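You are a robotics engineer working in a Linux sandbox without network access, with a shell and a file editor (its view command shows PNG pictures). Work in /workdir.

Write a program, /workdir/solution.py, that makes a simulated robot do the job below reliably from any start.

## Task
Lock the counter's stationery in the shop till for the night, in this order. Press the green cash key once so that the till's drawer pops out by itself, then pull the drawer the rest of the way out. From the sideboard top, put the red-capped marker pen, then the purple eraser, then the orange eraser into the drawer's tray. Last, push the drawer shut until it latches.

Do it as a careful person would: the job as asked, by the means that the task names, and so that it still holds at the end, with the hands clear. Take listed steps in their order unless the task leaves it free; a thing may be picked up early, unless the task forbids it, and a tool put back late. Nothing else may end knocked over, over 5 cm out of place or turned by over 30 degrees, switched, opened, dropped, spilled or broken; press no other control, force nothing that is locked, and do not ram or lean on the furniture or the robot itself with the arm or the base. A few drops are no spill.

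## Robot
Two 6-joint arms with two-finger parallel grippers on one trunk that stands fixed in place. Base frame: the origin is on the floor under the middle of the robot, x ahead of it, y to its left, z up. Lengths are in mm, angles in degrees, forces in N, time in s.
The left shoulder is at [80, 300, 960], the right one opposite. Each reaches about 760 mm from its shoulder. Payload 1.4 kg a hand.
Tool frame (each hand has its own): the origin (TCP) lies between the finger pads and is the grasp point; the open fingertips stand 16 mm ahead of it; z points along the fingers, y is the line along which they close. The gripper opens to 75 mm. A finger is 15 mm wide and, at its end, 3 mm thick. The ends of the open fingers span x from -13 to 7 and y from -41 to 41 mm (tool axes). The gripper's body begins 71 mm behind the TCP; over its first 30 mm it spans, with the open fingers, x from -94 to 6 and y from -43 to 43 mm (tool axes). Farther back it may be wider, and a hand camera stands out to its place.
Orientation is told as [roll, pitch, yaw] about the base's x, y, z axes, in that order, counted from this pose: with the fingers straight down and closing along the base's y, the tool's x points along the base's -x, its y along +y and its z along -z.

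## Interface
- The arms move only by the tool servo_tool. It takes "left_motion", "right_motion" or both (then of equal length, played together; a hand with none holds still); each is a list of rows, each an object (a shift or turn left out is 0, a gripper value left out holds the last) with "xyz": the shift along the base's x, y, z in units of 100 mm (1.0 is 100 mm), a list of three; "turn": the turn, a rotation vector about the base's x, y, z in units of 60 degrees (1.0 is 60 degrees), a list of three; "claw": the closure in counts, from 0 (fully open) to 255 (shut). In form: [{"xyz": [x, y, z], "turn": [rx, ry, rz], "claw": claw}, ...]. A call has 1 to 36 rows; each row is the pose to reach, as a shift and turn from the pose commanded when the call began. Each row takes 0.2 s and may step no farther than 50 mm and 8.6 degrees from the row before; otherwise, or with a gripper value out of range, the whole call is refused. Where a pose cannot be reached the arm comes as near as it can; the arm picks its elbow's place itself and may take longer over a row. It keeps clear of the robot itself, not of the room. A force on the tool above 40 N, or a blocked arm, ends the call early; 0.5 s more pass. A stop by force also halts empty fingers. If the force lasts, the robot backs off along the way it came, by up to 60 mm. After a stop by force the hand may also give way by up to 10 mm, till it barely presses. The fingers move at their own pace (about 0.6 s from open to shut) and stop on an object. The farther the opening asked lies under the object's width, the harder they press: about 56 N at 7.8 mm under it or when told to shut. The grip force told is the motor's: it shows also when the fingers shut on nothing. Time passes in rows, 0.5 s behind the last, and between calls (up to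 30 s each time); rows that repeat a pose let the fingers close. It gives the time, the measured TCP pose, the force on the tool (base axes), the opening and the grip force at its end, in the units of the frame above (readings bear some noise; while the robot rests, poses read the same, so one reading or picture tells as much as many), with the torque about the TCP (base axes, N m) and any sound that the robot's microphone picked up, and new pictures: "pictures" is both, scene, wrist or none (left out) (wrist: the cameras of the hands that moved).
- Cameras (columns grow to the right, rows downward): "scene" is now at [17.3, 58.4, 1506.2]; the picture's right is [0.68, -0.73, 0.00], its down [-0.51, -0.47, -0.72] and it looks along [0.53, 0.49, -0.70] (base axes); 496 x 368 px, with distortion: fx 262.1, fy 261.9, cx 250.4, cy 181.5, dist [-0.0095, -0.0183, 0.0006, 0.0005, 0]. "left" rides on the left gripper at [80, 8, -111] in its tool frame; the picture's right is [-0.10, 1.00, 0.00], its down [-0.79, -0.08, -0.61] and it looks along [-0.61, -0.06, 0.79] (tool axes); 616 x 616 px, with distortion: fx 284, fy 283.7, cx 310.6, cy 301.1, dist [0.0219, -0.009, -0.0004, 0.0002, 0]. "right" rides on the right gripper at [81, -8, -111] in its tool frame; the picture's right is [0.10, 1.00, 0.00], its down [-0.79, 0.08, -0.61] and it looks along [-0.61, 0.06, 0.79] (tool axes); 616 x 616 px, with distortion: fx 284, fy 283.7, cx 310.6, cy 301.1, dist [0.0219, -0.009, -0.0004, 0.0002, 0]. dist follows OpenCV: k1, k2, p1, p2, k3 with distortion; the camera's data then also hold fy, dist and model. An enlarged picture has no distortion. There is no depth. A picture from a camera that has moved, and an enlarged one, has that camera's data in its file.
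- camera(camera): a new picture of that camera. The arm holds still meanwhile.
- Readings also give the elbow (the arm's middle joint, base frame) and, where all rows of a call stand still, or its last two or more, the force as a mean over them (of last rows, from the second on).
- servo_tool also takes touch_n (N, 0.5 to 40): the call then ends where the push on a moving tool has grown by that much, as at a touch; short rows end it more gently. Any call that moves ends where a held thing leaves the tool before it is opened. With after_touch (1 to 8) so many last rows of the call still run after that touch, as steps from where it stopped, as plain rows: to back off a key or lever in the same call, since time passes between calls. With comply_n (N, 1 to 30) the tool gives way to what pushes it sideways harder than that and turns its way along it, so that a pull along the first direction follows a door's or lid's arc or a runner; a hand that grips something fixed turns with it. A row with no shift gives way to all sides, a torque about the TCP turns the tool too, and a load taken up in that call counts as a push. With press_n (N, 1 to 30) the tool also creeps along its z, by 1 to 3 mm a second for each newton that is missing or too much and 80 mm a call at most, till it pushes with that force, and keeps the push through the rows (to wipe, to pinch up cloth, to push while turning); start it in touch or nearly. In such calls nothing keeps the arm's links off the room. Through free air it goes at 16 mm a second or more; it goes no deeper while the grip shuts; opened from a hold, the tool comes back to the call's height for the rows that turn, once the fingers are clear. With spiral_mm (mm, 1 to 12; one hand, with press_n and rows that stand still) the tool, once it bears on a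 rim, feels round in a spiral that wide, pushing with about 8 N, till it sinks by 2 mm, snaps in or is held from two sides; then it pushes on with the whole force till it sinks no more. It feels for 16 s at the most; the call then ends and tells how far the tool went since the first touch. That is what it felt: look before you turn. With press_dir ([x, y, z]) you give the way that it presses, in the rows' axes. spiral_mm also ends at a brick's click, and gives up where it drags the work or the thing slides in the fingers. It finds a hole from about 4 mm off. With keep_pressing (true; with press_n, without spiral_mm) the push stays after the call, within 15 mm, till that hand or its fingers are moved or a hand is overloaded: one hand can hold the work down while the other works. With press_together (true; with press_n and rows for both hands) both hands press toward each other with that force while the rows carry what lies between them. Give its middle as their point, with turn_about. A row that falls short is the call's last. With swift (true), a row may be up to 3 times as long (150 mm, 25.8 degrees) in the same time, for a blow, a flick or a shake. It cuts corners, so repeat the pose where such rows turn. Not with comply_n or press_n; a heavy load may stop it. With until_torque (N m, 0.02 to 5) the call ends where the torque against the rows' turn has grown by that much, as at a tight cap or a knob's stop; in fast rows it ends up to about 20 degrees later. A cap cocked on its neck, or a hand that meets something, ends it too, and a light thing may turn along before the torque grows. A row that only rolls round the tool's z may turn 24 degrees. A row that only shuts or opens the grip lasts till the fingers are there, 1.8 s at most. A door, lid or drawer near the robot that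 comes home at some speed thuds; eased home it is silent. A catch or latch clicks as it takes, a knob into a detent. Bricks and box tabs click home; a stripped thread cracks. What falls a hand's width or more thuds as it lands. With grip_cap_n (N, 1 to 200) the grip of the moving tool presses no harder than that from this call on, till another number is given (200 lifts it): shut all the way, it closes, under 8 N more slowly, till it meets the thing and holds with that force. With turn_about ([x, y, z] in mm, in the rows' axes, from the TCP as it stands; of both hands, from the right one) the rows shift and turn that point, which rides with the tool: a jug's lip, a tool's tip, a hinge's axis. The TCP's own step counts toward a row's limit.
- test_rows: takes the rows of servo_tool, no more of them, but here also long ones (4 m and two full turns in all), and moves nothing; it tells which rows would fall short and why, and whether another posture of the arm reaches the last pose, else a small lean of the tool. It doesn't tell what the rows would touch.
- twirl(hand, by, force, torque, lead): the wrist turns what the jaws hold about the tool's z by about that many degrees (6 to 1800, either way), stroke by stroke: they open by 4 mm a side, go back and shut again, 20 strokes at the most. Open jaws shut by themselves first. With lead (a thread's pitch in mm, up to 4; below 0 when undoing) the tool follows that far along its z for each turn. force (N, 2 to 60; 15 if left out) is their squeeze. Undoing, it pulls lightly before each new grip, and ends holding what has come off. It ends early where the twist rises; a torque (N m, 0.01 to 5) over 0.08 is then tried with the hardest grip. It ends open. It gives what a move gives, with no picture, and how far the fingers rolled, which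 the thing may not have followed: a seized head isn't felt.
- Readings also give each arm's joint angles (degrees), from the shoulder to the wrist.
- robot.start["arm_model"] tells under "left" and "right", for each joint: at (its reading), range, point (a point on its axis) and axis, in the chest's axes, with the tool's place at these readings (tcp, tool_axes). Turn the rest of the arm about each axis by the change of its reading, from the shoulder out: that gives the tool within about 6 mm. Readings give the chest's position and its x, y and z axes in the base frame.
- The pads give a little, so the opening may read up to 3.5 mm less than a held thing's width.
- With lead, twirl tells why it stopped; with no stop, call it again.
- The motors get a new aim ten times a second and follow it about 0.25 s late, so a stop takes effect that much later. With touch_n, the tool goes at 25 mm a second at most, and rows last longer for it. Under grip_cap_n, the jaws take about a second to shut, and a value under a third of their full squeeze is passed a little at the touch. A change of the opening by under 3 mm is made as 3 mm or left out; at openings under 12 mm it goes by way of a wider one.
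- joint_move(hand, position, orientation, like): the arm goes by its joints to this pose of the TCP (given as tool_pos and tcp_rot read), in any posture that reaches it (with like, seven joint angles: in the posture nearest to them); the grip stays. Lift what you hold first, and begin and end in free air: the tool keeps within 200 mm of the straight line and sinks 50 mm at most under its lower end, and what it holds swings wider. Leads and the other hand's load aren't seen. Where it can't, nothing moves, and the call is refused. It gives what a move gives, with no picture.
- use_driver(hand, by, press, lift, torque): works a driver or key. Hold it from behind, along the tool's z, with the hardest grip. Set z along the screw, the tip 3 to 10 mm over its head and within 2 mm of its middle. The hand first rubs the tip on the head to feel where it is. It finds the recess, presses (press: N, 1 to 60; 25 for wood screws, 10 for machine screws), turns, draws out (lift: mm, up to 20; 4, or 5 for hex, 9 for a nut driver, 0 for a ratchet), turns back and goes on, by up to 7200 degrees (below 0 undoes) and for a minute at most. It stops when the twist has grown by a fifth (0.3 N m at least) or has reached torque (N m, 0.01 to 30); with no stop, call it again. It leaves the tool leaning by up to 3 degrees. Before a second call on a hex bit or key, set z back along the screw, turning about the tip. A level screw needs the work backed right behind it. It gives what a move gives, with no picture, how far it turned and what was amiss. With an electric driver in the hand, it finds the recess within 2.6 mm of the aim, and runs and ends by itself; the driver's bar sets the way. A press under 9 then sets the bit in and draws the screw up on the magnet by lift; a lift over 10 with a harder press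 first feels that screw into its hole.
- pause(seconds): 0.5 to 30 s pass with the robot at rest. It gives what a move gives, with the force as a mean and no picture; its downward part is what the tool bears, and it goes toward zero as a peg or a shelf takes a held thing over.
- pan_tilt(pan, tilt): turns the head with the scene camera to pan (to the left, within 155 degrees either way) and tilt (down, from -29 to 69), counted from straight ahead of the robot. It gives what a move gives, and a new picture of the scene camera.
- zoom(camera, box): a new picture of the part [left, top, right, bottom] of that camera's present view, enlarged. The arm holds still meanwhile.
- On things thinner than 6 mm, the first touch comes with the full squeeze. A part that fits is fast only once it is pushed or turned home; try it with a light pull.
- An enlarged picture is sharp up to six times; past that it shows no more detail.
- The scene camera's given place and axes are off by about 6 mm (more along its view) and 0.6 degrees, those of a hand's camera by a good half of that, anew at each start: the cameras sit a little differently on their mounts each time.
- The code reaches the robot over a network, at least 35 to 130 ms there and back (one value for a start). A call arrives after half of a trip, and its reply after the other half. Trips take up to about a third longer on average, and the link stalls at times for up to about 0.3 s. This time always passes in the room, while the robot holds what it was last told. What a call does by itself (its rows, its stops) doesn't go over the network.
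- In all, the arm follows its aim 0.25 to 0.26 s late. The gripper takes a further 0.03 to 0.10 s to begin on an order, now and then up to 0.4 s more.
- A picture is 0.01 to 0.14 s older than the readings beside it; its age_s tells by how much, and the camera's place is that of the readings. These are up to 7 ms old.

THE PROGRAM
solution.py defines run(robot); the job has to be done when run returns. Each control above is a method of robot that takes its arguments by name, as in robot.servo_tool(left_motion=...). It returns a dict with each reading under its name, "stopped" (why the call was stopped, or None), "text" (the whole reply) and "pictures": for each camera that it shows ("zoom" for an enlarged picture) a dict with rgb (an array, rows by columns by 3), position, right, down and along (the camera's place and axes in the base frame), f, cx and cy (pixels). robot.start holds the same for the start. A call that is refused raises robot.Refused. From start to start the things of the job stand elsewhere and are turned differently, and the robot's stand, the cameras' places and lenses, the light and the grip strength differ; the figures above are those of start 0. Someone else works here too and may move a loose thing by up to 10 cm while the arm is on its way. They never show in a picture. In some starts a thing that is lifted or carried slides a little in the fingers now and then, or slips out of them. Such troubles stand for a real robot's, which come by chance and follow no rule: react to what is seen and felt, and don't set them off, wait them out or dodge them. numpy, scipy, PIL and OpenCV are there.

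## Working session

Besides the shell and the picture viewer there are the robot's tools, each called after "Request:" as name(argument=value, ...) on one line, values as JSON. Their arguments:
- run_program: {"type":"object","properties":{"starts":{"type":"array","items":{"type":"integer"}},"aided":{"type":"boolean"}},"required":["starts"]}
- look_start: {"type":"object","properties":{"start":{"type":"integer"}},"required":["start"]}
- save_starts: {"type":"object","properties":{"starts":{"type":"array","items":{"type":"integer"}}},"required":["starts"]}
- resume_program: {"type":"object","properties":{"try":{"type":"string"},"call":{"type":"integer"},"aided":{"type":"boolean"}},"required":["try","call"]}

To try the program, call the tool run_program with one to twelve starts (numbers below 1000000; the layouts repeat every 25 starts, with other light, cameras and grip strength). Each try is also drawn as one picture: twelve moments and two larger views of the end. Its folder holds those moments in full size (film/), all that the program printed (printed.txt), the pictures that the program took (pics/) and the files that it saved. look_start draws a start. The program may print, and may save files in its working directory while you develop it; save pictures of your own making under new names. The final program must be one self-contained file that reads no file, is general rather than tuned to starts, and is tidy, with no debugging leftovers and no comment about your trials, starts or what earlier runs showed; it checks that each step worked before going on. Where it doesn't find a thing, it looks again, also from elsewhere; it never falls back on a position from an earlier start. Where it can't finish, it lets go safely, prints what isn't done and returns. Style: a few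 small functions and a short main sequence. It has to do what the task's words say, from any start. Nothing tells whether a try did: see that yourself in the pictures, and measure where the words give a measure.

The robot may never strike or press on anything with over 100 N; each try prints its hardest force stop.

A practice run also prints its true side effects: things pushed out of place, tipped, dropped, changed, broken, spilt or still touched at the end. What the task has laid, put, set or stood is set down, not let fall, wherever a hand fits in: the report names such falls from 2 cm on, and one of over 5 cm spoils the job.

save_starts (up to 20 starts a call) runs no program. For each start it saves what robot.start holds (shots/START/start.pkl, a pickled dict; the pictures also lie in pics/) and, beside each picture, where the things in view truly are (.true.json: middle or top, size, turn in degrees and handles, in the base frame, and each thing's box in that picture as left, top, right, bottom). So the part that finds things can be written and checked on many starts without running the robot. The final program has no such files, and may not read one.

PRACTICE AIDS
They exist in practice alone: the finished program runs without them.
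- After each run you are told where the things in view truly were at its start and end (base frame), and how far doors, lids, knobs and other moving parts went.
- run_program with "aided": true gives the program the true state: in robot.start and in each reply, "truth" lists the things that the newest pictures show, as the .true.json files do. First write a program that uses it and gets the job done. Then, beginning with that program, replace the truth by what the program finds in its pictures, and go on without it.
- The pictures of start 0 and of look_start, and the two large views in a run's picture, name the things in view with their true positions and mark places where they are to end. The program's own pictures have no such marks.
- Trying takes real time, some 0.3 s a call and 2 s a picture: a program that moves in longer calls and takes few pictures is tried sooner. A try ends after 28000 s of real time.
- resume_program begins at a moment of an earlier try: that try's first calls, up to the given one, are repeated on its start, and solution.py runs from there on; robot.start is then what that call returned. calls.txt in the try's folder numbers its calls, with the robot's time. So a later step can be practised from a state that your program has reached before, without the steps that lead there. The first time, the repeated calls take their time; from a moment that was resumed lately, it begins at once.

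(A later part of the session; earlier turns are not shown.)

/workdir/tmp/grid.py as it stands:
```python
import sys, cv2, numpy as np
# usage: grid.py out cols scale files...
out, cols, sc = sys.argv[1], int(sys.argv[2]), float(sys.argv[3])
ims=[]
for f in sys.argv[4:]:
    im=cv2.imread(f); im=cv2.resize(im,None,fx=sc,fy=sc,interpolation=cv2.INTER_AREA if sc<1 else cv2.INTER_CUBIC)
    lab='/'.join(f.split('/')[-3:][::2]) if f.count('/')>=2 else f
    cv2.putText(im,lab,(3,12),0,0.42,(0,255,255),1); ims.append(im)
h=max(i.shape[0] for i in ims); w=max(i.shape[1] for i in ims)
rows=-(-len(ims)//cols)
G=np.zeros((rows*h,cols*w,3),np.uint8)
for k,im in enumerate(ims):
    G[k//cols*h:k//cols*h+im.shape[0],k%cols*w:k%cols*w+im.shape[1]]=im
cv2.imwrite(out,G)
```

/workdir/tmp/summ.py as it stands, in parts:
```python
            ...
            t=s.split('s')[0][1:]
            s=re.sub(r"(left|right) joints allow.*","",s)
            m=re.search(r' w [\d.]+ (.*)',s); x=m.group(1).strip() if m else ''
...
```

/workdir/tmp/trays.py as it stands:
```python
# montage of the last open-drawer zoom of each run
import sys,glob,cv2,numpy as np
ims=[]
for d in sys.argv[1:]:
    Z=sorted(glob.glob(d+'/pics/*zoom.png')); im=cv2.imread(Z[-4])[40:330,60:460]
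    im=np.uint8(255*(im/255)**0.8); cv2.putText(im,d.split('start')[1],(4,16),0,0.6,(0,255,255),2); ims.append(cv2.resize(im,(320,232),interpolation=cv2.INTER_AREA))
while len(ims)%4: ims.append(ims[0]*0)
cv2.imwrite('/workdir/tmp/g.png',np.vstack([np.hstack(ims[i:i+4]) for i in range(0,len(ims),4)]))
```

Request:
run_program(starts=[805,808,814,812,809,821,823,818,822,801])

```text
start 805: the program ran to its end; ended at 375 s after 226 calls; force stops 0; side effects: none; picture: runs/025_start805/film.png
truly, at the start (base frame, mm): cash till key middle [710.0, -232.0, 934.0], slid to -0.0 (shut 0.0, open 4.0); till drawer middle [726.0, -120.0, 832.0], slid to 0.0 (shut 0.0, open 150.0); marker pen middle [687.0, 274.0, 810.0], turned 37.0 degrees; till coin tray top [667.0, -120.0, 816.0], turned -90.0 degrees; eraser middle [629.0, 85.0, 806.0], turned 164.0 degrees; eraser middle [734.0, 160.0, 806.0], turned 3.0 degrees; clear till key middle [710.0, -176.0, 934.0], slid to -0.0 (shut 0.0, open 4.0); one pound fifty till key middle [710.0, -120.0, 934.0], slid to -0.0 (shut 0.0, open 4.0); fifty pence till key middle [710.0, -64.0, 934.0], slid to -0.0 (shut 0.0, open 4.0); cash box key middle [789.0, 269.0, 836.0], turned to 0.0 degrees (shut 0.0, open 90.0); bag of carded red buttons middle [620.0, -625.0, 765.0], turned -86.0 degrees; top sideboard drawer middle [732.0, 360.0, 630.0], slid to 0.0 (shut 0.0, open 308.0); twenty pence till key middle [710.0, -8.0, 934.0], slid to -0.0 (shut 0.0, open 4.0)
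truly, at the end (base frame, mm): cash till key middle [710.0, -232.0, 934.0], slid to -0.0 (shut 0.0, open 4.0); till drawer middle [726.0, -120.0, 832.0], slid to -0.0 (shut 0.0, open 150.0); eraser middle [652.0, -18.0, 822.0], turned -105.0 degrees
truly, parts that move: cash till key slides from 0 (shut) to 4 (open) mm: -0 at the start, -0 to 4 on the way, -0 at the end; till drawer slides from 0 (shut) to 150 (open) mm: 0 at the start, 0 to 150 on the way, -0 at the end; clear till key slides from 0 (shut) to 4 (open) mm: -0 at the start, -0 to -0 on the way, -0 at the end; one pound fifty till key slides from 0 (shut) to 4 (open) mm: -0 at the start, -0 to -0 on the way, -0 at the end; fifty pence till key slides from 0 (shut) to 4 (open) mm: -0 at the start, -0 to -0 on the way, -0 at the end; cash box key turns from 0 (shut) to 90 (open) degrees: 0 at the start, 0 to 0 on the way, 0 at the end; top sideboard drawer slides from 0 (shut) to 308 (open) mm: 0 at the start, 0 to 0 on the way, 0 at the end; twenty pence till key slides from 0 (shut) to 4 (open) mm: -0 at the start, -0 to -0 on the way, -0 at the end

start 808: the program ran to its end; ended at 392 s after 217 calls; force stops 0; side effects: none; picture: runs/025_start808/film.png
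truly, at the start (base frame, mm): cash till key middle [610.0, -432.0, 934.0], slid to -0.0 (shut 0.0, open 4.0); till drawer middle [626.0, -320.0, 832.0], slid to 0.0 (shut 0.0, open 150.0); marker pen middle [586.0, 81.0, 808.0], turned -24.0 degrees; eraser middle [508.0, -56.0, 806.0], turned -83.0 degrees; eraser middle [686.0, -110.0, 806.0], turned -161.0 degrees; floral cotton square middle [672.0, 437.0, 801.0], its own corners [[522.0, 592.0, 801.0], [518.0, 310.0, 803.0], [804.0, 294.0, 801.0], [810.0, 577.0, 803.0]], 100% lying open; coin middle [560.0, 40.0, 801.0], turned -90.0 degrees; bag of carded red buttons middle [520.0, -825.0, 765.0], turned -86.0 degrees; top sideboard drawer middle [632.0, 160.0, 630.0], slid to 0.0 (shut 0.0, open 308.0); cash box key middle [689.0, 69.0, 836.0], turned to 0.0 degrees (shut 0.0, open 90.0); bag of carded blue buttons middle [455.0, -925.0, 765.0], turned -95.0 degrees; cash box lid middle [778.0, 70.0, 876.0], turned to -0.0 degrees (shut 0.0, open 105.0)
truly, at the end (base frame, mm): cash till key middle [610.0, -432.0, 934.0], slid to -0.0 (shut 0.0, open 4.0); till drawer middle [626.0, -320.0, 832.0], slid to -0.0 (shut 0.0, open 150.0); marker pen middle [553.0, -370.0, 824.0], turned -94.0 degrees; eraser middle [584.0, -401.0, 822.0], turned -89.0 degrees; eraser middle [561.0, -264.0, 822.0], turned 176.0 degrees
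truly, parts that move: cash till key slides from 0 (shut) to 4 (open) mm: -0 at the start, -0 to 4 on the way, -0 at the end; till drawer slides from 0 (shut) to 150 (open) mm: 0 at the start, 0 to 150 on the way, -0 at the end; top sideboard drawer slides from 0 (shut) to 308 (open) mm: 0 at the start, 0 to 0 on the way, 0 at the end; cash box key turns from 0 (shut) to 90 (open) degrees: 0 at the start, 0 to 0 on the way, 0 at the end; cash box lid turns from 0 (shut) to 105 (open) degrees: -0 at the start, -0 to -0 on the way, -0 at the end; clear till key slides from 0 (shut) to 4 (open) mm: -0 at the start, -0 to -0 on the way, -0 at the end; one pound fifty till key slides from 0 (shut) to 4 (open) mm: -0 at the start, -0 to -0 on the way, -0 at the end; fifty pence till key slides from 0 (shut) to 4 (open) mm: -0 at the start, -0 to -0 on the way, -0 at the end

start 814: the program ran to its end; ended at 390 s after 206 calls; force stops 0; side effects: none; picture: runs/025_start814/film.png
truly, at the start (base frame, mm): cash till key middle [710.0, -232.0, 934.0], slid to -0.0 (shut 0.0, open 4.0); till drawer middle [726.0, -120.0, 832.0], slid to 0.0 (shut 0.0, open 150.0); marker pen middle [647.0, 307.0, 809.0], turned 45.0 degrees; eraser middle [607.0, 189.0, 806.0], turned 111.0 degrees; eraser middle [751.0, 163.0, 806.0], turned -60.0 degrees; coin middle [660.0, 240.0, 801.0], turned -90.0 degrees; clear till key middle [710.0, -176.0, 934.0], slid to -0.0 (shut 0.0, open 4.0); one pound fifty till key middle [710.0, -120.0, 934.0], slid to -0.0 (shut 0.0, open 4.0); fifty pence till key middle [710.0, -64.0, 934.0], slid to -0.0 (shut 0.0, open 4.0); bag of carded red buttons middle [620.0, -625.0, 765.0], turned -86.0 degrees; top sideboard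 drawer middle [732.0, 360.0, 630.0], slid to 0.0 (shut 0.0, open 308.0); twenty pence till key middle [710.0, -8.0, 934.0], slid to -0.0 (shut 0.0, open 4.0)
truly, at the end (base frame, mm): cash till key middle [710.0, -232.0, 934.0], slid to -0.0 (shut 0.0, open 4.0); till drawer middle [726.0, -120.0, 832.0], slid to 0.0 (shut 0.0, open 150.0); eraser middle [661.0, -92.0, 822.0], turned -96.0 degrees
truly, parts that move: cash till key slides from 0 (shut) to 4 (open) mm: -0 at the start, -0 to 4 on the way, -0 at the end; till drawer slides from 0 (shut) to 150 (open) mm: 0 at the start, 0 to 150 on the way, 0 at the end; clear till key slides from 0 (shut) to 4 (open) mm: -0 at the start, -0 to -0 on the way, -0 at the end; one pound fifty till key slides from 0 (shut) to 4 (open) mm: -0 at the start, -0 to -0 on the way, -0 at the end; fifty pence till key slides from 0 (shut) to 4 (open) mm: -0 at the start, -0 to -0 on the way, -0 at the end; top sideboard drawer slides from 0 (shut) to 308 (open) mm: 0 at the start, 0 to 0 on the way, 0 at the end; twenty pence till key slides from 0 (shut) to 4 (open) mm: -0 at the start, -0 to -0 on the way, -0 at the end; cash box key turns from 0 (shut) to 90 (open) degrees: 0 at the start, 0 to 0 on the way, 0 at the end

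start 812: the program ran to its end; ended at 322 s after 186 calls; force stops 0; side effects: none; picture: runs/025_start812/film.png
truly, at the start (base frame, mm): cash till key middle [710.0, -232.0, 934.0], slid to -0.0 (shut 0.0, open 4.0); till drawer middle [726.0, -120.0, 832.0], slid to 0.0 (shut 0.0, open 150.0); marker pen middle [640.0, 254.0, 809.0], turned -121.0 degrees; eraser middle [631.0, 130.0, 806.0], turned -165.0 degrees; eraser middle [716.0, 150.0, 806.0], turned 88.0 degrees; coin middle [660.0, 240.0, 801.0], turned -90.0 degrees; clear till key middle [710.0, -176.0, 934.0], slid to -0.0 (shut 0.0, open 4.0); one pound fifty till key middle [710.0, -120.0, 934.0], slid to -0.0 (shut 0.0, open 4.0); fifty pence till key middle [710.0, -64.0, 934.0], slid to -0.0 (shut 0.0, open 4.0); bag of carded red buttons middle [620.0, -625.0, 765.0], turned -86.0 degrees; top sideboard drawer middle [732.0, 360.0, 630.0], slid to 0.0 (shut 0.0, open 308.0); twenty pence till key middle [710.0, -8.0, 934.0], slid to -0.0 (shut 0.0, open 4.0)
truly, at the end (base frame, mm): cash till key middle [710.0, -232.0, 934.0], slid to -0.0 (shut 0.0, open 4.0); till drawer middle [726.0, -120.0, 832.0], slid to -0.0 (shut 0.0, open 150.0); marker pen middle [660.0, -71.0, 825.0], turned 90.0 degrees; eraser middle [688.0, -57.0, 822.0], turned 89.0 degrees
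truly, parts that move: cash till key slides from 0 (shut) to 4 (open) mm: -0 at the start, -0 to 4 on the way, -0 at the end; till drawer slides from 0 (shut) to 150 (open) mm: 0 at the start, 0 to 150 on the way, -0 at the end; clear till key slides from 0 (shut) to 4 (open) mm: -0 at the start, -0 to -0 on the way, -0 at the end; one pound fifty till key slides from 0 (shut) to 4 (open) mm: -0 at the start, -0 to -0 on the way, -0 at the end; fifty pence till key slides from 0 (shut) to 4 (open) mm: -0 at the start, -0 to -0 on the way, -0 at the end; top sideboard drawer slides from 0 (shut) to 308 (open) mm: 0 at the start, 0 to 0 on the way, 0 at the end; twenty pence till key slides from 0 (shut) to 4 (open) mm: -0 at the start, -0 to -0 on the way, -0 at the end; cash box key turns from 0 (shut) to 90 (open) degrees: 0 at the start, 0 to 0 on the way, 0 at the end

start 809: the program ran to its end; ended at 388 s after 197 calls; force stops 0; side effects: none; picture: runs/025_start809/film.png
truly, at the start (base frame, mm): cash till key middle [660.0, -282.0, 934.0], slid to -0.0 (shut 0.0, open 4.0); till drawer middle [676.0, -170.0, 832.0], slid to 0.0 (shut 0.0, open 150.0); marker pen middle [597.0, 139.0, 809.0], turned 167.0 degrees; till coin tray top [617.0, -170.0, 816.0], turned -90.0 degrees; eraser middle [698.0, 137.0, 806.0], turned 108.0 degrees; eraser middle [635.0, 68.0, 806.0], turned 123.0 degrees; coin middle [610.0, 190.0, 801.0], turned -90.0 degrees; clear till key middle [660.0, -226.0, 934.0], slid to -0.0 (shut 0.0, open 4.0); one pound fifty till key middle [660.0, -170.0, 934.0], slid to -0.0 (shut 0.0, open 4.0); fifty pence till key middle [660.0, -114.0, 934.0], slid to -0.0 (shut 0.0, open 4.0); twenty pence till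 key middle [660.0, -58.0, 934.0], slid to -0.0 (shut 0.0, open 4.0); top sideboard drawer middle [682.0, 310.0, 630.0], slid to 0.0 (shut 0.0, open 308.0); shop till middle [730.0, -170.0, 902.0], turned -90.0 degrees; bag of carded red buttons middle [570.0, -675.0, 765.0], turned -86.0 degrees; cash box lid middle [828.0, 220.0, 876.0], turned to -0.0 degrees (shut 0.0, open 105.0); floral cotton square middle [722.0, 587.0, 801.0], its own corners [[572.0, 742.0, 801.0], [568.0, 460.0, 803.0], [854.0, 444.0, 801.0], [860.0, 727.0, 803.0]], 100% lying open
truly, at the end (base frame, mm): cash till key middle [660.0, -282.0, 934.0], slid to -0.0 (shut 0.0, open 4.0); till drawer middle [676.0, -170.0, 832.0], slid to 0.0 (shut 0.0, open 150.0); marker pen middle [614.0, -108.0, 824.0], turned 89.0 degrees; till coin tray top [617.0, -170.0, 816.0], turned -90.0 degrees; eraser middle [655.0, -91.0, 822.0], turned 91.0 degrees
truly, parts that move: cash till key slides from 0 (shut) to 4 (open) mm: -0 at the start, -0 to 4 on the way, -0 at the end; till drawer slides from 0 (shut) to 150 (open) mm: 0 at the start, 0 to 150 on the way, 0 at the end; clear till key slides from 0 (shut) to 4 (open) mm: -0 at the start, -0 to -0 on the way, -0 at the end; one pound fifty till key slides from 0 (shut) to 4 (open) mm: -0 at the start, -0 to -0 on the way, -0 at the end; fifty pence till key slides from 0 (shut) to 4 (open) mm: -0 at the start, -0 to -0 on the way, -0 at the end; twenty pence till key slides from 0 (shut) to 4 (open) mm: -0 at the start, -0 to -0 on the way, -0 at the end; top sideboard drawer slides from 0 (shut) to 308 (open) mm: 0 at the start, 0 to 0 on the way, 0 at the end; cash box lid turns from 0 (shut) to 105 (open) degrees: -0 at the start, -0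 to -0 on the way, -0 at the end

start 821: the program ran to its end; ended at 326 s after 198 calls; force stops 0; side effects: none; picture: runs/025_start821/film.png
truly, at the start (base frame, mm): cash till key middle [660.0, -182.0, 934.0], slid to -0.0 (shut 0.0, open 4.0); till drawer middle [676.0, -70.0, 832.0], slid to 0.0 (shut 0.0, open 150.0); marker pen middle [668.0, 301.0, 809.0], turned 59.0 degrees; eraser middle [573.0, 193.0, 806.0], turned 146.0 degrees; eraser middle [696.0, 182.0, 806.0], turned -137.0 degrees; coin middle [610.0, 290.0, 801.0], turned -90.0 degrees; clear till key middle [660.0, -126.0, 934.0], slid to -0.0 (shut 0.0, open 4.0); bag of carded red buttons middle [570.0, -575.0, 765.0], turned -86.0 degrees; one pound fifty till key middle [660.0, -70.0, 934.0], slid to -0.0 (shut 0.0, open 4.0); twenty pence till key middle [660.0, 42.0, 934.0], slid to -0.0 (shut 0.0, open 4.0); fifty pence till key middle [660.0, -14.0, 934.0], slid to -0.0 (shut 0.0, open 4.0); top sideboard drawer middle [682.0, 410.0, 630.0], slid to 0.0 (shut 0.0, open 308.0); cash box lid middle [828.0, 320.0, 876.0], turned to -0.0 degrees (shut 0.0, open 105.0); shop till middle [730.0, -70.0, 902.0], turned -90.0 degrees; cash box middle [830.0, 320.0, 826.0], turned -90.0 degrees
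truly, at the end (base frame, mm): cash till key middle [660.0, -182.0, 934.0], slid to -0.0 (shut 0.0, open 4.0); till drawer middle [676.0, -70.0, 832.0], slid to -0.0 (shut 0.0, open 150.0); marker pen middle [592.0, -25.0, 824.0], turned -96.0 degrees; till coin tray top [617.0, -70.0, 816.0], turned -90.0 degrees; eraser middle [638.0, -26.0, 822.0], turned 95.0 degrees
truly, parts that move: cash till key slides from 0 (shut) to 4 (open) mm: -0 at the start, -0 to 3.8 on the way, -0 at the end; till drawer slides from 0 (shut) to 150 (open) mm: 0 at the start, 0 to 150 on the way, -0 at the end; clear till key slides from 0 (shut) to 4 (open) mm: -0 at the start, -0 to -0 on the way, -0 at the end; one pound fifty till key slides from 0 (shut) to 4 (open) mm: -0 at the start, -0 to -0 on the way, -0 at the end; twenty pence till key slides from 0 (shut) to 4 (open) mm: -0 at the start, -0 to -0 on the way, -0 at the end; fifty pence till key slides from 0 (shut) to 4 (open) mm: -0 at the start, -0 to -0 on the way, -0 at the end; top sideboard drawer slides from 0 (shut) to 308 (open) mm: 0 at the start, 0 to 0 on the way, 0 at the end; cash box lid turns from 0 (shut) to 105 (open) degrees: -0 at the start, -0 to -0 on the way, -0 at the end

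start 823: the program ran to its end; ended at 322 s after 189 calls; force stops 0; side effects: none; picture: runs/025_start823/film.png
truly, at the start (base frame, mm): cash till key middle [610.0, -332.0, 934.0], slid to -0.0 (shut 0.0, open 4.0); till drawer middle [626.0, -220.0, 832.0], slid to 0.0 (shut 0.0, open 150.0); marker pen middle [547.0, 190.0, 809.0], turned -176.0 degrees; eraser middle [508.0, 111.0, 806.0], turned -131.0 degrees; eraser middle [654.0, 61.0, 806.0], turned -122.0 degrees; coin middle [560.0, 140.0, 801.0], turned -90.0 degrees; bag of carded red buttons middle [520.0, -725.0, 765.0], turned -86.0 degrees; bag of carded blue buttons middle [455.0, -825.0, 765.0], turned -95.0 degrees; top sideboard drawer middle [632.0, 260.0, 630.0], slid to 0.0 (shut 0.0, open 308.0); floral cotton square middle [672.0, 537.0, 801.0], its own corners [[522.0, 692.0, 801.0], [518.0, 410.0, 803.0], [804.0, 394.0, 801.0], [810.0, 677.0, 803.0]], 100% lying open; cash box lid middle [778.0, 170.0, 876.0], turned to -0.0 degrees (shut 0.0, open 105.0); cash box middle [780.0, 170.0, 826.0], turned -90.0 degrees; bag of carded green buttons middle [442.0, -965.0, 765.0], turned -76.0 degrees
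truly, at the end (base frame, mm): cash till key middle [610.0, -332.0, 934.0], slid to -0.0 (shut 0.0, open 4.0); till drawer middle [626.0, -220.0, 832.0], slid to -0.0 (shut 0.0, open 150.0); marker pen middle [558.0, -159.0, 826.0], turned 85.0 degrees; eraser middle [582.0, -162.0, 822.0], turned -96.0 degrees
truly, parts that move: cash till key slides from 0 (shut) to 4 (open) mm: -0 at the start, -0 to 4 on the way, -0 at the end; till drawer slides from 0 (shut) to 150 (open) mm: 0 at the start, 0 to 150 on the way, -0 at the end; top sideboard drawer slides from 0 (shut) to 308 (open) mm: 0 at the start, 0 to 0 on the way, 0 at the end; cash box lid turns from 0 (shut) to 105 (open) degrees: -0 at the start, -0 to -0 on the way, -0 at the end; clear till key slides from 0 (shut) to 4 (open) mm: -0 at the start, -0 to -0 on the way, -0 at the end; sealer timer dial turns from 0 (shut) to 150 (open) degrees: 0 at the start, 0 to 0 on the way, 0 at the end; one pound fifty till key slides from 0 (shut) to 4 (open) mm: -0 at the start, -0 to -0 on the way, -0 at the end; fifty pence till key slides from 0 (shut) to 4 (open) mm: -0 at the start, -0 to -0 on the way, -0 at the end

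start 818: the program ran to its end; ended at 296 s after 190 calls; force stops 0; side effects: none; picture: runs/025_start818/film.png
truly, at the start (base frame, mm): cash till key middle [660.0, -82.0, 934.0], slid to -0.0 (shut 0.0, open 4.0); till drawer middle [676.0, 30.0, 832.0], slid to 0.0 (shut 0.0, open 150.0); marker pen middle [569.0, 351.0, 809.0], turned -94.0 degrees; till coin tray top [617.0, 30.0, 816.0], turned -90.0 degrees; eraser middle [672.0, 368.0, 806.0], turned -95.0 degrees; eraser middle [669.0, 290.0, 806.0], turned -81.0 degrees; coin middle [610.0, 390.0, 801.0], turned -90.0 degrees; bag of carded red buttons middle [570.0, -475.0, 765.0], turned -86.0 degrees; bag of carded blue buttons middle [505.0, -575.0, 765.0], turned -95.0 degrees; twenty pence till key middle [660.0, 142.0, 934.0], slid to -0.0 (shut 0.0, open 4.0); fifty pence till key middle [660.0, 86.0, 934.0], slid to -0.0 (shut 0.0, open 4.0); one pound fifty till key middle [660.0, 30.0, 934.0], slid to -0.0 (shut 0.0, open 4.0); clear till key middle [660.0, -26.0, 934.0], slid to -0.0 (shut 0.0, open 4.0); top sideboard drawer middle [682.0, 510.0, 630.0], slid to 0.0 (shut 0.0, open 308.0); cash box lid middle [828.0, 420.0, 876.0], turned to -0.0 degrees (shut 0.0, open 105.0)
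truly, at the end (base frame, mm): cash till key middle [660.0, -82.0, 934.0], slid to -0.0 (shut 0.0, open 4.0); till drawer middle [676.0, 30.0, 832.0], slid to -0.0 (shut 0.0, open 150.0); marker pen middle [605.0, 80.0, 825.0], turned 84.0 degrees; till coin tray top [617.0, 30.0, 816.0], turned -90.0 degrees; eraser middle [633.0, 36.0, 822.0], turned -95.0 degrees
truly, parts that move: cash till key slides from 0 (shut) to 4 (open) mm: -0 at the start, -0 to 3.4 on the way, -0 at the end; till drawer slides from 0 (shut) to 150 (open) mm: 0 at the start, 0 to 150 on the way, -0 at the end; twenty pence till key slides from 0 (shut) to 4 (open) mm: -0 at the start, -0 to -0 on the way, -0 at the end; fifty pence till key slides from 0 (shut) to 4 (open) mm: -0 at the start, -0 to -0 on the way, -0 at the end; one pound fifty till key slides from 0 (shut) to 4 (open) mm: -0 at the start, -0 to -0 on the way, -0 at the end; clear till key slides from 0 (shut) to 4 (open) mm: -0 at the start, -0 to -0 on the way, -0 at the end; top sideboard drawer slides from 0 (shut) to 308 (open) mm: 0 at the start, 0 to 0 on the way, 0 at the end; cash box lid turns from 0 (shut) to 105 (open) degrees: -0 at the start, -0 to -0 on the way, -0 at the end

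start 822: the program ran to its end; ended at 325 s after 200 calls; force stops 0; side effects: none; picture: runs/025_start822/film.png
truly, at the start (base frame, mm): cash till key middle [808.0, 126.0, 934.0], slid to -0.0 (shut 0.0, open 4.0); till drawer middle [739.0, 216.0, 832.0], slid to 0.0 (shut 0.0, open 150.0); marker pen middle [457.0, 459.0, 809.0], turned -81.0 degrees; till coin tray top [698.0, 175.0, 816.0], turned -45.0 degrees; eraser middle [450.0, 337.0, 806.0], turned 116.0 degrees; eraser middle [533.0, 293.0, 806.0], turned 40.0 degrees; coin middle [438.0, 424.0, 801.0], turned -45.0 degrees; twenty pence till key middle [649.0, 284.0, 934.0], slid to -0.0 (shut 0.0, open 4.0); cash box key middle [509.0, 536.0, 836.0], turned to 0.0 degrees (shut 0.0, open 90.0); fifty pence till key middle [689.0, 245.0, 934.0], slid to -0.0 (shut 0.0, open 4.0); cash box lid middle [571.0, 599.0, 876.0], turned to -0.0 degrees (shut 0.0, open 105.0); one pound fifty till key middle [728.0, 205.0, 934.0], slid to -0.0 (shut 0.0, open 4.0); cash box middle [573.0, 601.0, 826.0], turned -45.0 degrees; top sideboard drawer middle [404.0, 560.0, 630.0], slid to 0.0 (shut 0.0, open 308.0); clear till key middle [768.0, 165.0, 934.0], slid to -0.0 (shut 0.0, open 4.0); shop till middle [778.0, 255.0, 902.0], turned -45.0 degrees
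truly, at the end (base frame, mm): cash till key middle [808.0, 126.0, 934.0], slid to -0.0 (shut 0.0, open 4.0); till drawer middle [739.0, 216.0, 832.0], slid to -0.0 (shut 0.0, open 150.0); marker pen middle [654.0, 201.0, 825.0], turned 130.0 degrees; eraser middle [682.0, 217.0, 822.0], turned 130.0 degrees
truly, parts that move: cash till key slides from 0 (shut) to 4 (open) mm: -0 at the start, -0 to 2.9 on the way, -0 at the end; till drawer slides from 0 (shut) to 150 (open) mm: 0 at the start, 0 to 150 on the way, -0 at the end; twenty pence till key slides from 0 (shut) to 4 (open) mm: -0 at the start, -0 to -0 on the way, -0 at the end; cash box key turns from 0 (shut) to 90 (open) degrees: 0 at the start, 0 to 0 on the way, 0 at the end; fifty pence till key slides from 0 (shut) to 4 (open) mm: -0 at the start, -0 to -0 on the way, -0 at the end; cash box lid turns from 0 (shut) to 105 (open) degrees: -0 at the start, -0 to -0 on the way, -0 at the end; one pound fifty till key slides from 0 (shut) to 4 (open) mm: -0 at the start, -0 to -0 on the way, -0 at the end; top sideboard drawer slides from 0 (shut) to 308 (open) mm: 0 at the start, 0 to 0 on the way, 0 at the end

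start 801: the program ran to its end; ended at 364 s after 246 calls; force stops 0; side effects: none; picture: runs/025_start801/film.png
truly, at the start (base frame, mm): cash till key middle [737.0, 197.0, 934.0], slid to -0.0 (shut 0.0, open 4.0); till drawer middle [669.0, 287.0, 832.0], slid to 0.0 (shut 0.0, open 150.0); marker pen middle [470.0, 463.0, 809.0], turned 137.0 degrees; eraser middle [421.0, 371.0, 806.0], turned 174.0 degrees; eraser middle [556.0, 482.0, 806.0], turned -166.0 degrees; twenty pence till key middle [578.0, 355.0, 934.0], slid to -0.0 (shut 0.0, open 4.0); coin middle [368.0, 495.0, 801.0], turned -45.0 degrees; fifty pence till key middle [618.0, 315.0, 934.0], slid to -0.0 (shut 0.0, open 4.0); one pound fifty till key middle [658.0, 276.0, 934.0], slid to -0.0 (shut 0.0, open 4.0); clear till key middle [697.0, 236.0, 934.0], slid to -0.0 (shut 0.0, open 4.0); shop till middle [707.0, 325.0, 902.0], turned -45.0 degrees; cash box lid middle [500.0, 670.0, 876.0], turned to -0.0 degrees (shut 0.0, open 105.0); cash box middle [502.0, 672.0, 826.0], turned -45.0 degrees; top sideboard drawer middle [334.0, 631.0, 630.0], slid to 0.0 (shut 0.0, open 308.0)
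truly, at the end (base frame, mm): cash till key middle [737.0, 197.0, 934.0], slid to -0.0 (shut 0.0, open 4.0); till drawer middle [669.0, 287.0, 832.0], slid to 0.0 (shut 0.0, open 150.0); marker pen middle [603.0, 251.0, 825.0], turned 125.0 degrees; eraser middle [642.0, 259.0, 822.0], turned 124.0 degrees
truly, parts that move: cash till key slides from 0 (shut) to 4 (open) mm: -0 at the start, -0 to 4 on the way, -0 at the end; till drawer slides from 0 (shut) to 150 (open) mm: 0 at the start, 0 to 150 on the way, 0 at the end; twenty pence till key slides from 0 (shut) to 4 (open) mm: -0 at the start, -0 to -0 on the way, -0 at the end; fifty pence till key slides from 0 (shut) to 4 (open) mm: -0 at the start, -0 to -0 on the way, -0 at the end; one pound fifty till key slides from 0 (shut) to 4 (open) mm: -0 at the start, -0 to -0 on the way, -0 at the end; clear till key slides from 0 (shut) to 4 (open) mm: -0 at the start, -0 to -0 on the way, -0 at the end; cash box lid turns from 0 (shut) to 105 (open) degrees: -0 at the start, -0 to -0 on the way, -0 at the end; top sideboard drawer slides from 0 (shut) to 308 (open) mm: 0 at the start, 0 to 0 on the way, 0 at the end
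```

```bash
cd /workdir && python3 tmp/summ.py runs/025_*; grep -H -E "raking" runs/025_*/log.txt; cat runs/025_*/printed.txt; python3 tmp/trays.py runs/025_*
```

```text
025_start801 D0 364s key c1.2 e(14,-4,12)s0.9 | c1.2 e(2,-3,11)s0.9 pr-1T D103 PULL w16 D150
 mar l c1.3 h-43>-51 t15>15 e(2,6,5)s0.9 t-4 w16 L-2 D144 d(6,-1)z25 s0.8
 pur l c1.7 h0>-42 t33>33 e(5,4,7)s0.9 t-3 w21 <<162s stopped in row 4 (left hand): the held thing left the tool; >> D144 d(141,280)z6 s0.9
 pur l c2.7 h-73>-42 t47>39 e(-3,4,2)s0.7 t1 w21 L4 D144 d(6,-1)z22 s0.9
 ora l c5.0 h16>-46 t46>28 det2.6 e(4,3,10)s0.9 t-3 w21 L-1 D144 d(137,258)z6 s0.9
 ora l c2.3 h22>-55 t30>16 e(4,5,9)s0.9 t-5 w21 L-3 D144 d(7,-6)z22 s0.8
 PUSH 1T D0
025_start805 D-1 375s key c0.8 e(3,11,13)s0.9 | c0.9 e(2,4,12)s0.9 pr-0T D102 PULL w16 D150
 mar l c2.8 h36>-92 t45>47 e(19,-3,19)s0.9 t-10 w15 L-2 D150 d(11,17)z25 s0.9
 pur l c5.8 h-15>-70 t47>53 det8.9 e(10,-18,10)s0.8 t3 w21 L9 D149 d(6,19)z22 s0.9
 ora l c10.5 h-2>-98 t51>40 det7.9 e(15,-10,11)s0.8 t2 w21 L1 D149 d(147,319)z6 s0.8
 ora l c8.7 h27>-99 t36>30 det6.2 e(13,-4,3)s0.9 t5 w21 L7 D150 d(32,22)z22 s0.6
 PUSH 2T D-1
025_start808 D0 391s key c0.6 e(-4,5,9)s1.0 pr0T D103 PULL w16 D151
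 mar r c4.1 h-12>-94 t47>46 det2.6 e(-5,14,14)s0.9 t2 w15 L-10 D151 d(-3,0)z25 s0.8
 pur r c7.2 h109>88 t-2>4 det1.7 e(-2,-5,1)s0.6 t-0 w21 L-1 D151 d(97,308)z6 s0.9
 pur r c1.9 h134>89 t-8>6 e(-6,4,2)s0.9 t2 w21 L0 D148 d(4,3)z22 s0.9
 ora r c9.2 h-3>-4 t52>36 det9.0 e(4,13,6)s0.8 t7 w21 L3 D144 d(-2,4)z22 s0.7
 PUSH 3T D0
025_start809 D-1 387s key c0.6 e(18,-3,4)s0.9 | c0.7 e(5,-0,4)s0.9 pr-2T D101 PULL w16 D149
 mar l c2.2 h-13>-92 t44>46 e(5,-4,3)s0.9 t1 w15 L1 D146 d(10,13)z25 s0.9
 pur l c7.9 h-61>-26 t50>47 det8.4 e(4,-14,2)s0.7 t6 w21 L7 D146 d(-0,-1)z22 s0.9
 ora l c6.3 h-56>-96 t42>24 det4.8 NONE40 D146 d(174,200)z6 s0.9
 ora l c6.5 h-54>-96 t45>26 det5.3 e(3,-10,3)s0.7 t1 w21 L9 D139 d(21,2)z22 s0.9
 PUSH 7T D-1
025_start812 D0 321s key c0.9 e(-11,5,3)s0.9 | c0.9 e(-3,2,2)s0.9 pr3T D103 PULL w16 D150
 mar l c3.1 h53>-93 t46>48 e(-6,-2,-4)s0.9 t4 w17 L5 D150 d(0,-0)z25 s0.8
 pur l c4.4 h14>-26 t36>48 det6.6 e(-3,-1,-2)s0.8 t2 w21 L6 D150 d(1,-2)z22 s0.9
 ora l c5.4 h-1>-1 t51>44 det10.5 e(-5,1,-3)s0.9 t3 w61 L2 D149 d(-1,4)z22 s0.9
 PUSH 2T D0
025_start814 D-1 389s key c0.9 e(6,4,10)s0.9 pr0T D101 PULL w16 D149
 mar l c2.9 h44>-91 t45>48 NONE40 D149 d(197,430)z9 s0.9
 mar l c3.2 h41>-91 t46>48 NONE40 D149 d(198,432)z9 s0.9
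 mar l c4.5 h30>-91 t46>48 det8.4 e(12,0,13)s0.8 t0 w15 L4 D142 d(14,-1)z25 s0.9
 pur l c6.5 h-57>-19 t37>51 det7.4 e(6,-3,11)s0.8 t1 w21 L12 D139 d(16,-3)z22 s1.0
 ora l c15.2 h-43>-95 t53>35 det13.5 e(2,-5,22)s0.7 t-0 w22 L4 D149 d(12,1)z22 s0.8
 PUSH 5T D-1
025_start818 D-1 296s key c0.9 e(-16,-6,-14)s0.8 | c0.8 e(-3,-2,-16)s0.8 pr5T D102 PULL w17 D150
 mar l c1.7 h86>-97 t25>26 e(-2,14,-4)s0.9 t1 w16 L7 D149 d(3,2)z25 s0.8
 pur l c3.3 h-4>-0 t37>35 e(8,4,-3)s0.9 t0 w61 L8 D149 d(-2,-11)z22 s1.0
 ora l c3.4 h12>-3 t36>36 e(8,10,-6)s0.8 t1 w61 L-2 D149 d(1,-8)z22 s0.9
 PUSH -4T D-1
025_start821 D0 326s key c0.8 e(-12,5,-3)s0.9 | c0.7 e(-3,2,-5)s0.9 pr-1T D102 PULL w16 D150
 mar l c2.1 h53>-98 t44>42 e(-9,-14,8)s0.9 t-2 w16 L-4 D150 d(-6,-3)z25 s0.5
 pur l c1.5 h-35>-90 t37>40 e(-3,-9,5)s0.9 t-4 w21 L3 D149 d(4,5)z22 s1.0
 ora l c4.9 h26>-92 t46>31 det4.5 e(-1,-4,4)s0.7 t3 w21 L2 D148 d(6,12)z22 s0.9
 PUSH 3T D0
025_start822 D1 324s key c5.7 e(12,-13,-4)s0.9 | c8.7 e(8,-0,-4)s0.9 pr-2T D105 PULL w16 D153
 mar l c1.4 h99>-53 t31>32 e(-14,-8,1)s0.9 t0 w15 L-1 D152 d(2,2)z25 s0.8
 pur l c2.6 h-64>-44 t42>48 e(-11,-14,-1)s0.6 t-2 w21 L-5 D152 d(-0,-6)z22 s0.9
 ora l c4.5 h-49>40 t45>42 det4.7 e(-8,-13,-4)s0.8 t-2 w61 L3 D150 d(1,-11)z22 s0.9
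 PUSH 13T D1
025_start823 D1 322s key c0.6 e(-8,-1,8)s1.0 pr-6T D105 PULL w16 D153
 mar l c2.0 h3>-96 t44>46 e(-7,-10,5)s0.9 t-0 w16 L4 D149 d(8,10)z25 s0.8
 pur r c1.7 h48>86 t38>35 e(-8,-0,7)s0.8 t-2 w21 L-3 D146 d(0,-6)z22 s0.9
 ora l c6.3 h-32>-6 t47>46 det6.7 e(-10,-9,11)s0.9 t-2 w61 L-0 D143 d(-1,2)z22 s0.9
 PUSH 7T D1
```

View /workdir/tmp/g.png

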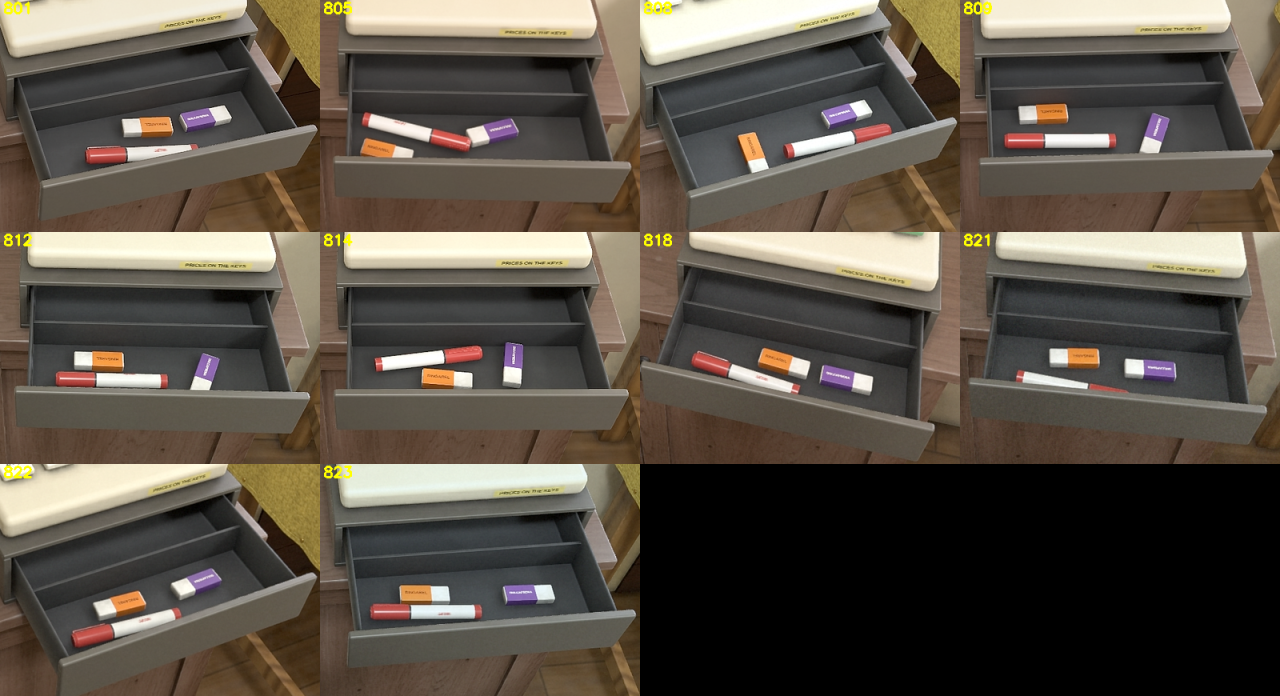

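```bash
cd /workdir; grep -v '^      \.' runs/025_start814/log.txt | cut -c1-200 | sed -n 1,60p; ls runs/025_start814/pics | grep left.png | head -12; grep -v '^      \.' runs/025_start809/log.txt | cut -c1-200 | grep -B8 -A8 None | head -40
```

```text
   travel (0, 0) 0.0
   travel (0, 0) 0.0
TILL [ 778.7 -122.6  800. ] 0.6997738978482314 -6.613178085240406
SURVEY drawer -1.0
   seen marker pen [-134.3  425.6    9. ] -136 0.89 base [639.2 301.3 809. ]
   seen purple eraser [-173.1  309.3    6. ] 111 0.96 base [601.8 184.6 806. ]
   seen orange eraser [-27.5 282.2   6. ] -58 0.91 base [747.8 159.2 806. ]
PRESS Plan(cost=np.float64(0.8705784273964657), hand='right', values=array([ 5.7, 54.1,  0. , -0.2,  0. ]), floor=None)
   travel (0, 0) 0.0
   close_in 85 (array([ 8.1,  4.1, 10.9]), np.float64(-0.2), np.float64(0.94))
   close_in 40 (array([6.2, 3.6, 9.7]), np.float64(-0.2), np.float64(0.93))
   pressed 0.37998807658709666 True
   travel (0, 0) 0.0
SURVEY drawer 101.0
   seen marker pen [-134.   426.2    9. ] -135 0.87 base [644.1 304.6 809. ]
   seen purple eraser [-173.3  309.1    6. ] 112 0.95 base [606.3 187.1 806. ]
   seen orange eraser [-27.5 282.1   6. ] -58 0.91 base [752.4 161.9 806. ]
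PULL Plan(cost=np.float64(0.08329281237011092), hand='right', values=array([-3.6,  0.6, 19. , -1.2]), floor=None)
   travel (0, 0) 0.0
   gripped 15.9 [-0.1 -0.6 -5.6]
   pulled -0.6853015184146898
   travel (3, 0) 0.02
SURVEY drawer 149.0
   seen marker pen [-134.3  425.6    9. ] -136 0.89 base [643.8 304.  809. ]
   seen purple eraser [-173.3  309.1    6. ] 112 0.96 base [606.3 187.1 806. ]
   seen orange eraser [-27.8 282.1   6. ] -58 0.9 base [752.1 161.8 806. ]
CARRY marker pen Plan(cost=np.float64(2.9476724248768624), hand='left', values=array([  44.3,   45.1,    0.8,   -0.2,   35.9, -270.8,   49.9,  -91.3,   47.8,    0.8]), floor=816.0)
   looks 2 [0. 0. 0.]
   travel (0, 0) 0.0
   close_in 85 (array([10.2, -2.7,  6.2]), np.float64(-2.7), np.float64(0.89))
   close_in 40 None
   travel (0, 0) 0.0
SURVEY drawer 149.0
   seen marker pen [-73.5 480.4   9. ] -135 0.87 base [704.  359.6 809. ]
   seen purple eraser [-173.3  309.2    6. ] 112 0.96 base [606.3 187.2 806. ]
   seen orange eraser [-27.7 282.1   6. ] -61 0.91 base [752.2 161.9 806. ]
CARRY marker pen Plan(cost=np.float64(3.1936179584531343), hand='left', values=array([  40.6,   46.5,   -4. ,   -0.2,   35.9, -271.1,   47.6,  -91.3,   48.3,    0.5]), floor=816.0)
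   looks 2 [-20.   0.   0.]
   travel (0, 0) 0.0
   close_in 85 (array([11.5, -2.8, 12. ]), np.float64(-4.0), np.float64(0.85))
   close_in 40 None
   travel (0, 0) 0.0
SURVEY drawer 149.0
   seen marker pen [-73.3 480.1   9. ] -136 0.88 base [704.2 359.2 809. ]
   seen purple eraser [-173.3  309.3    6. ] 111 0.96 base [606.2 187.3 806. ]
   seen orange eraser [-27.7 282.1   6. ] -58 0.9 base [752.2 161.8 806. ]
CARRY marker pen Plan(cost=np.float64(4.500693708811708), hand='left', values=array([  29.7,   46.5,    3.5,   -0.2,   35.7, -271. ,   47.7,  -91.3,   48.3,    0.6]), floor=816.0)
  detour Plan(cost=np.float64(8.369948656048416), hand='left', values=array([  28.2,   45. ,    0.4,   -0.2,   35.9, -145. ,  419.9,  -15.2,   44.2,    0.3]), floor=800.0)
   looks 2 [0. 0. 0.]
   travel (0, 0) 0.0
   close_in 85 (array([17.7, -3.6, 25.8]), np.float64(-4.3), np.float64(0.84))
   close_in 40 (array([12. ,  0. , 13.1]), np.float64(-4.2), np.float64(0.84))
   touched 0.030120752890866243 [ 7.1 -7.  -1.2] width 15.1
   travel (6, 15) 0.04
   laid 3.9289682122438307 [ 6.3 -4.7  3.9]
   travel (0, 0) 0.0
SURVEY drawer 142.0
   seen marker pen [-256.5   46.9   25. ] 93 0.87 base [526.3 -76.1 825. ]
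   seen purple eraser [-173.2  309.4    6. ] 111 0.96 base [606.4 187.3 806. ]
   seen orange eraser [-27.8 282.1   6. ] -58 0.9 base [752.1 161.8 806. ]
000_left.png
070_left.png
073_left.png
084_left.png
086_left.png
098_left.png
100_left.png
140_left.png
142_left.png
178_left.png
180_left.png
   travel (0, 0) 0.0
   travel (0, 0) 0.0
TILL [ 718.1 -166.1  800. ] 0.3783902095565641 -0.189942168633479
SURVEY drawer -1.0
   seen marker pen [-134.9  308.3    9. ] -13 0.92 base [581.2 141.3 809. ]
   seen purple eraser [-33.6 308.    6. ] 108 0.94 base [682.6 141.7 806. ]
   seen orange eraser [-95.8 238.8   6. ] 124 0.91 base [620.8  72.1 806. ]
PRESS Plan(cost=np.float64(0.6346978052956426), hand='right', values=array([ 2.4, 42.1, -0. , -0.1,  0. ]), floor=None)
   travel (0, 0) 0.0
   close_in 85 (array([16.9, -3.2,  5.6]), np.float64(-1.4), np.float64(0.91))
   close_in 40 (array([17.8, -3.2,  4.2]), np.float64(-1.1), np.float64(0.92))
PRESS Plan(cost=np.float64(0.676476341365674), hand='right', values=array([ 1.7, 44.5,  0. , -0.2, -0. ]), floor=None)
   travel (3, 0) 0.0
   close_in 85 (array([ 4.8, -0.4,  4.7]), np.float64(-1.6), np.float64(0.94))
   close_in 40 (array([ 5.2, -0.1,  4.5]), np.float64(-1.3), np.float64(0.93))
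   pressed -1.6625280505604678 True
   travel (0, 0) 0.0
SURVEY drawer 101.0
   seen marker pen [-134.5  308.2    9. ] -13 0.91 base [598.8 138.8 809. ]
   seen purple eraser [-33.4 308.    6. ] 108 0.94 base [700.  139.3 806. ]
   seen orange eraser [-96.1 238.7   6. ] 124 0.9 base [637.7  69.6 806. ]
PULL Plan(cost=np.float64(2.8041819045132558e-08), hand='right', values=array([ 0. ,  0.3, 10. ,  0. ]), floor=None)
   travel (0, 0) 0.0
   gripped 16.0 [-1.   0.3 -3.6]
   pulled -2.098885644289047
   travel (3, 0) 0.02
SURVEY drawer 149.0
   seen marker pen [-135.   308.3    9. ] -13 0.91 base [598.4 138.9 809. ]
   seen purple eraser [-33.4 307.9   6. ] 108 0.94 base [699.9 139.2 806. ]
   seen orange eraser [-96.7 239.2   6. ] 125 0.91 base [637.1  70.1 806. ]
--
   seen marker pen [-264.9   62.7   25. ] -91 0.89 base [ 470.1 -107.5  825. ]
   seen purple eraser [-257.8  -55.3   22. ] 155 0.91 base [ 478.  -225.5  822. ]
   seen orange eraser [-95.8 238.8   6. ] 124 0.91 base [638.   69.7 806. ]
CARRY orange eraser Plan(cost=np.float64(6.276302143795638), hand='left', values=array([ -55.6,   41.8,    3.4,   -0.4,   35.2, -233.1,   84.2,  -96.1,   23.9,   20.8]), floor=816.0)
  detour Plan(cost=np.float64(4.807809468522209), hand='left', values=array([ -54.9,   43.4,    0.7,   -0. ,   35.8, -145. ,  420. ,  -46.9,   43.3,   -0.2]), floor=800.0)
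   looks 2 [0. 0. 0.]
   travel (0, 0) 0.0
   close_in 85 (array([  2.7, -10. ,   2.4]), np.float64(-0.0), np.float64(0.89))
   close_in 40 None
```

```bash
cd /workdir && python3 tmp/grid.py tmp/g.png 3 0.7 runs/025_start814/pics/0{70,73,84,86,98}_left.png runs/025_start814/pics/100_left.png
```

```text
(no output)
```

View /workdir/tmp/g.png

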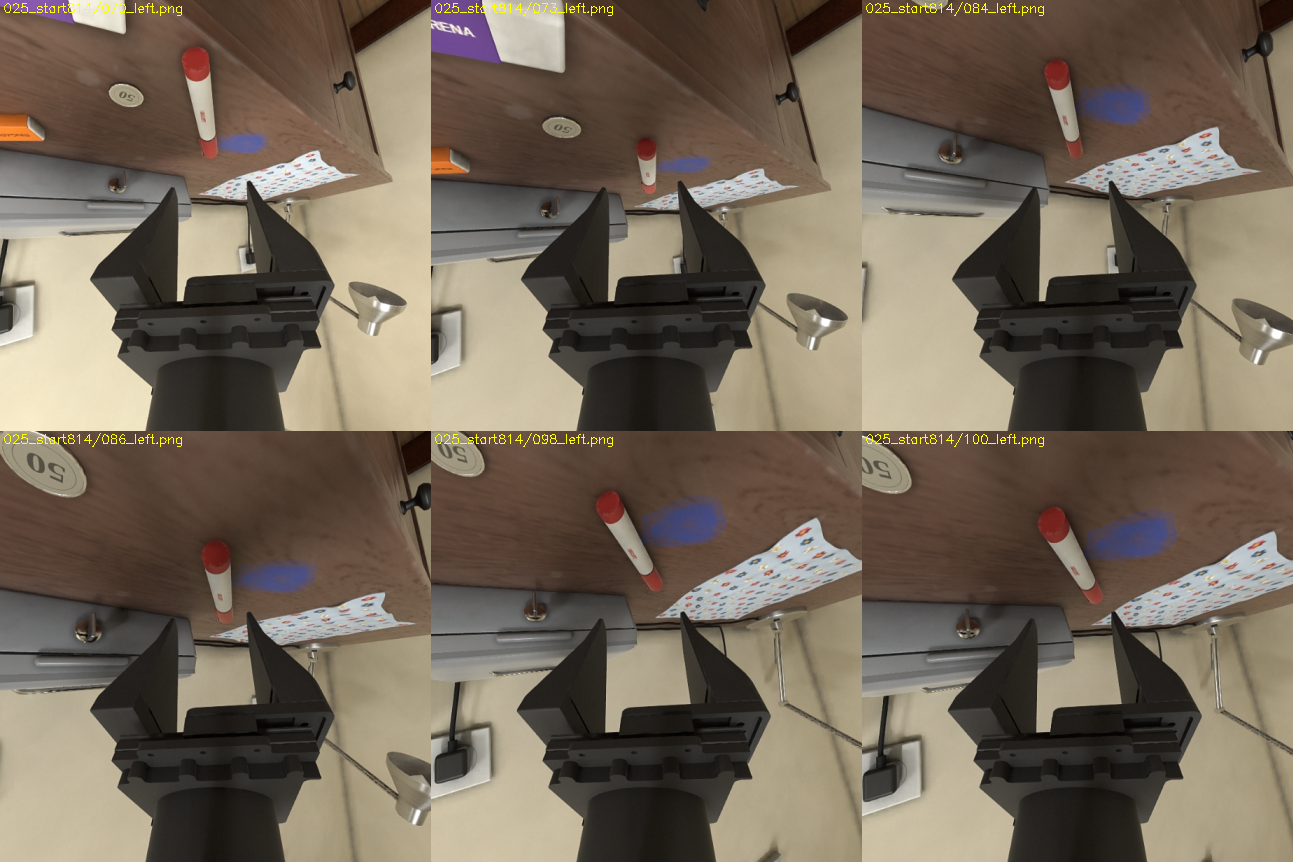

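```bash
cd /workdir && grep -H "left the tool" runs/*/log.txt | sed -E 's/(left|right) joints allow.*//; s/F \[[^]]*\]//; s/; the commanded.*//' | cut -c1-190; ls runs/*/log.txt | wc -l
```

```text
runs/007_start12/log.txt:    78s l at [618.6 231.2 853.9] err [0. 0. 0.] 0.0  w 0.0 stopped in row 5 (left hand): the held thing left the tool
runs/007_start9/log.txt:    103s l at [ 456.4 -152.  1217.8] err [0. 0. 0.] 0.0  w 0.0 stopped in row 14 (left hand): the held thing left the tool
runs/011_start303/log.txt:      .232s l at [566.4 513.3 862.7] err [0. 0. 0.] 0.0  w 0.0 stopped in row 5 (left hand): the held thing left the tool
runs/014_start321/log.txt:      .283s l at [689.7 184.8 855.6] err [0. 0. 0.] 0.0  w 0.0 stopped in row 5 (left hand): the held thing left the tool
runs/014_start322/log.txt:      .171s l at [456.9 483.4 856.5] err [0. 0. 0.] 0.0  w 0.0 stopped in row 5 (left hand): the held thing left the tool
runs/016_start447/log.txt:      .167s l at [461.  348.9 980.3] err [0. 0. 0.] 0.0  w 0.0 stopped in row 4 (left hand): the held thing left the tool
runs/018_start353/log.txt:      .242s l at [434.5 441.5 926. ] err [0. 0. 0.] 0.0  w 0.0 stopped in row 12 (left hand): the held thing left the tool
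runs/018_start353/log.txt:      .272s l at [506.7 502.3 863.9] err [0. 0. 0.] 0.0  w 0.0 stopped in row 5 (left hand): the held thing left the tool
runs/018_start501/log.txt:      .149s l at [396.8 372.6 867.7] err [0. 0. 0.] 0.0  w 0.0 stopped in row 5 (left hand): the held thing left the tool
runs/023_start718/log.txt:      .217s l at [705.3 350.1 851.1] err [0. 0. 0.] 0.0  w 0.0 stopped in row 3 (left hand): the held thing left the tool
runs/025_start801/log.txt:      .162s l at [ 450.3  408.8 1014.5] err [0. 0. 0.] 0.0  w 0.0 stopped in row 4 (left hand): the held thing left the tool
126
```

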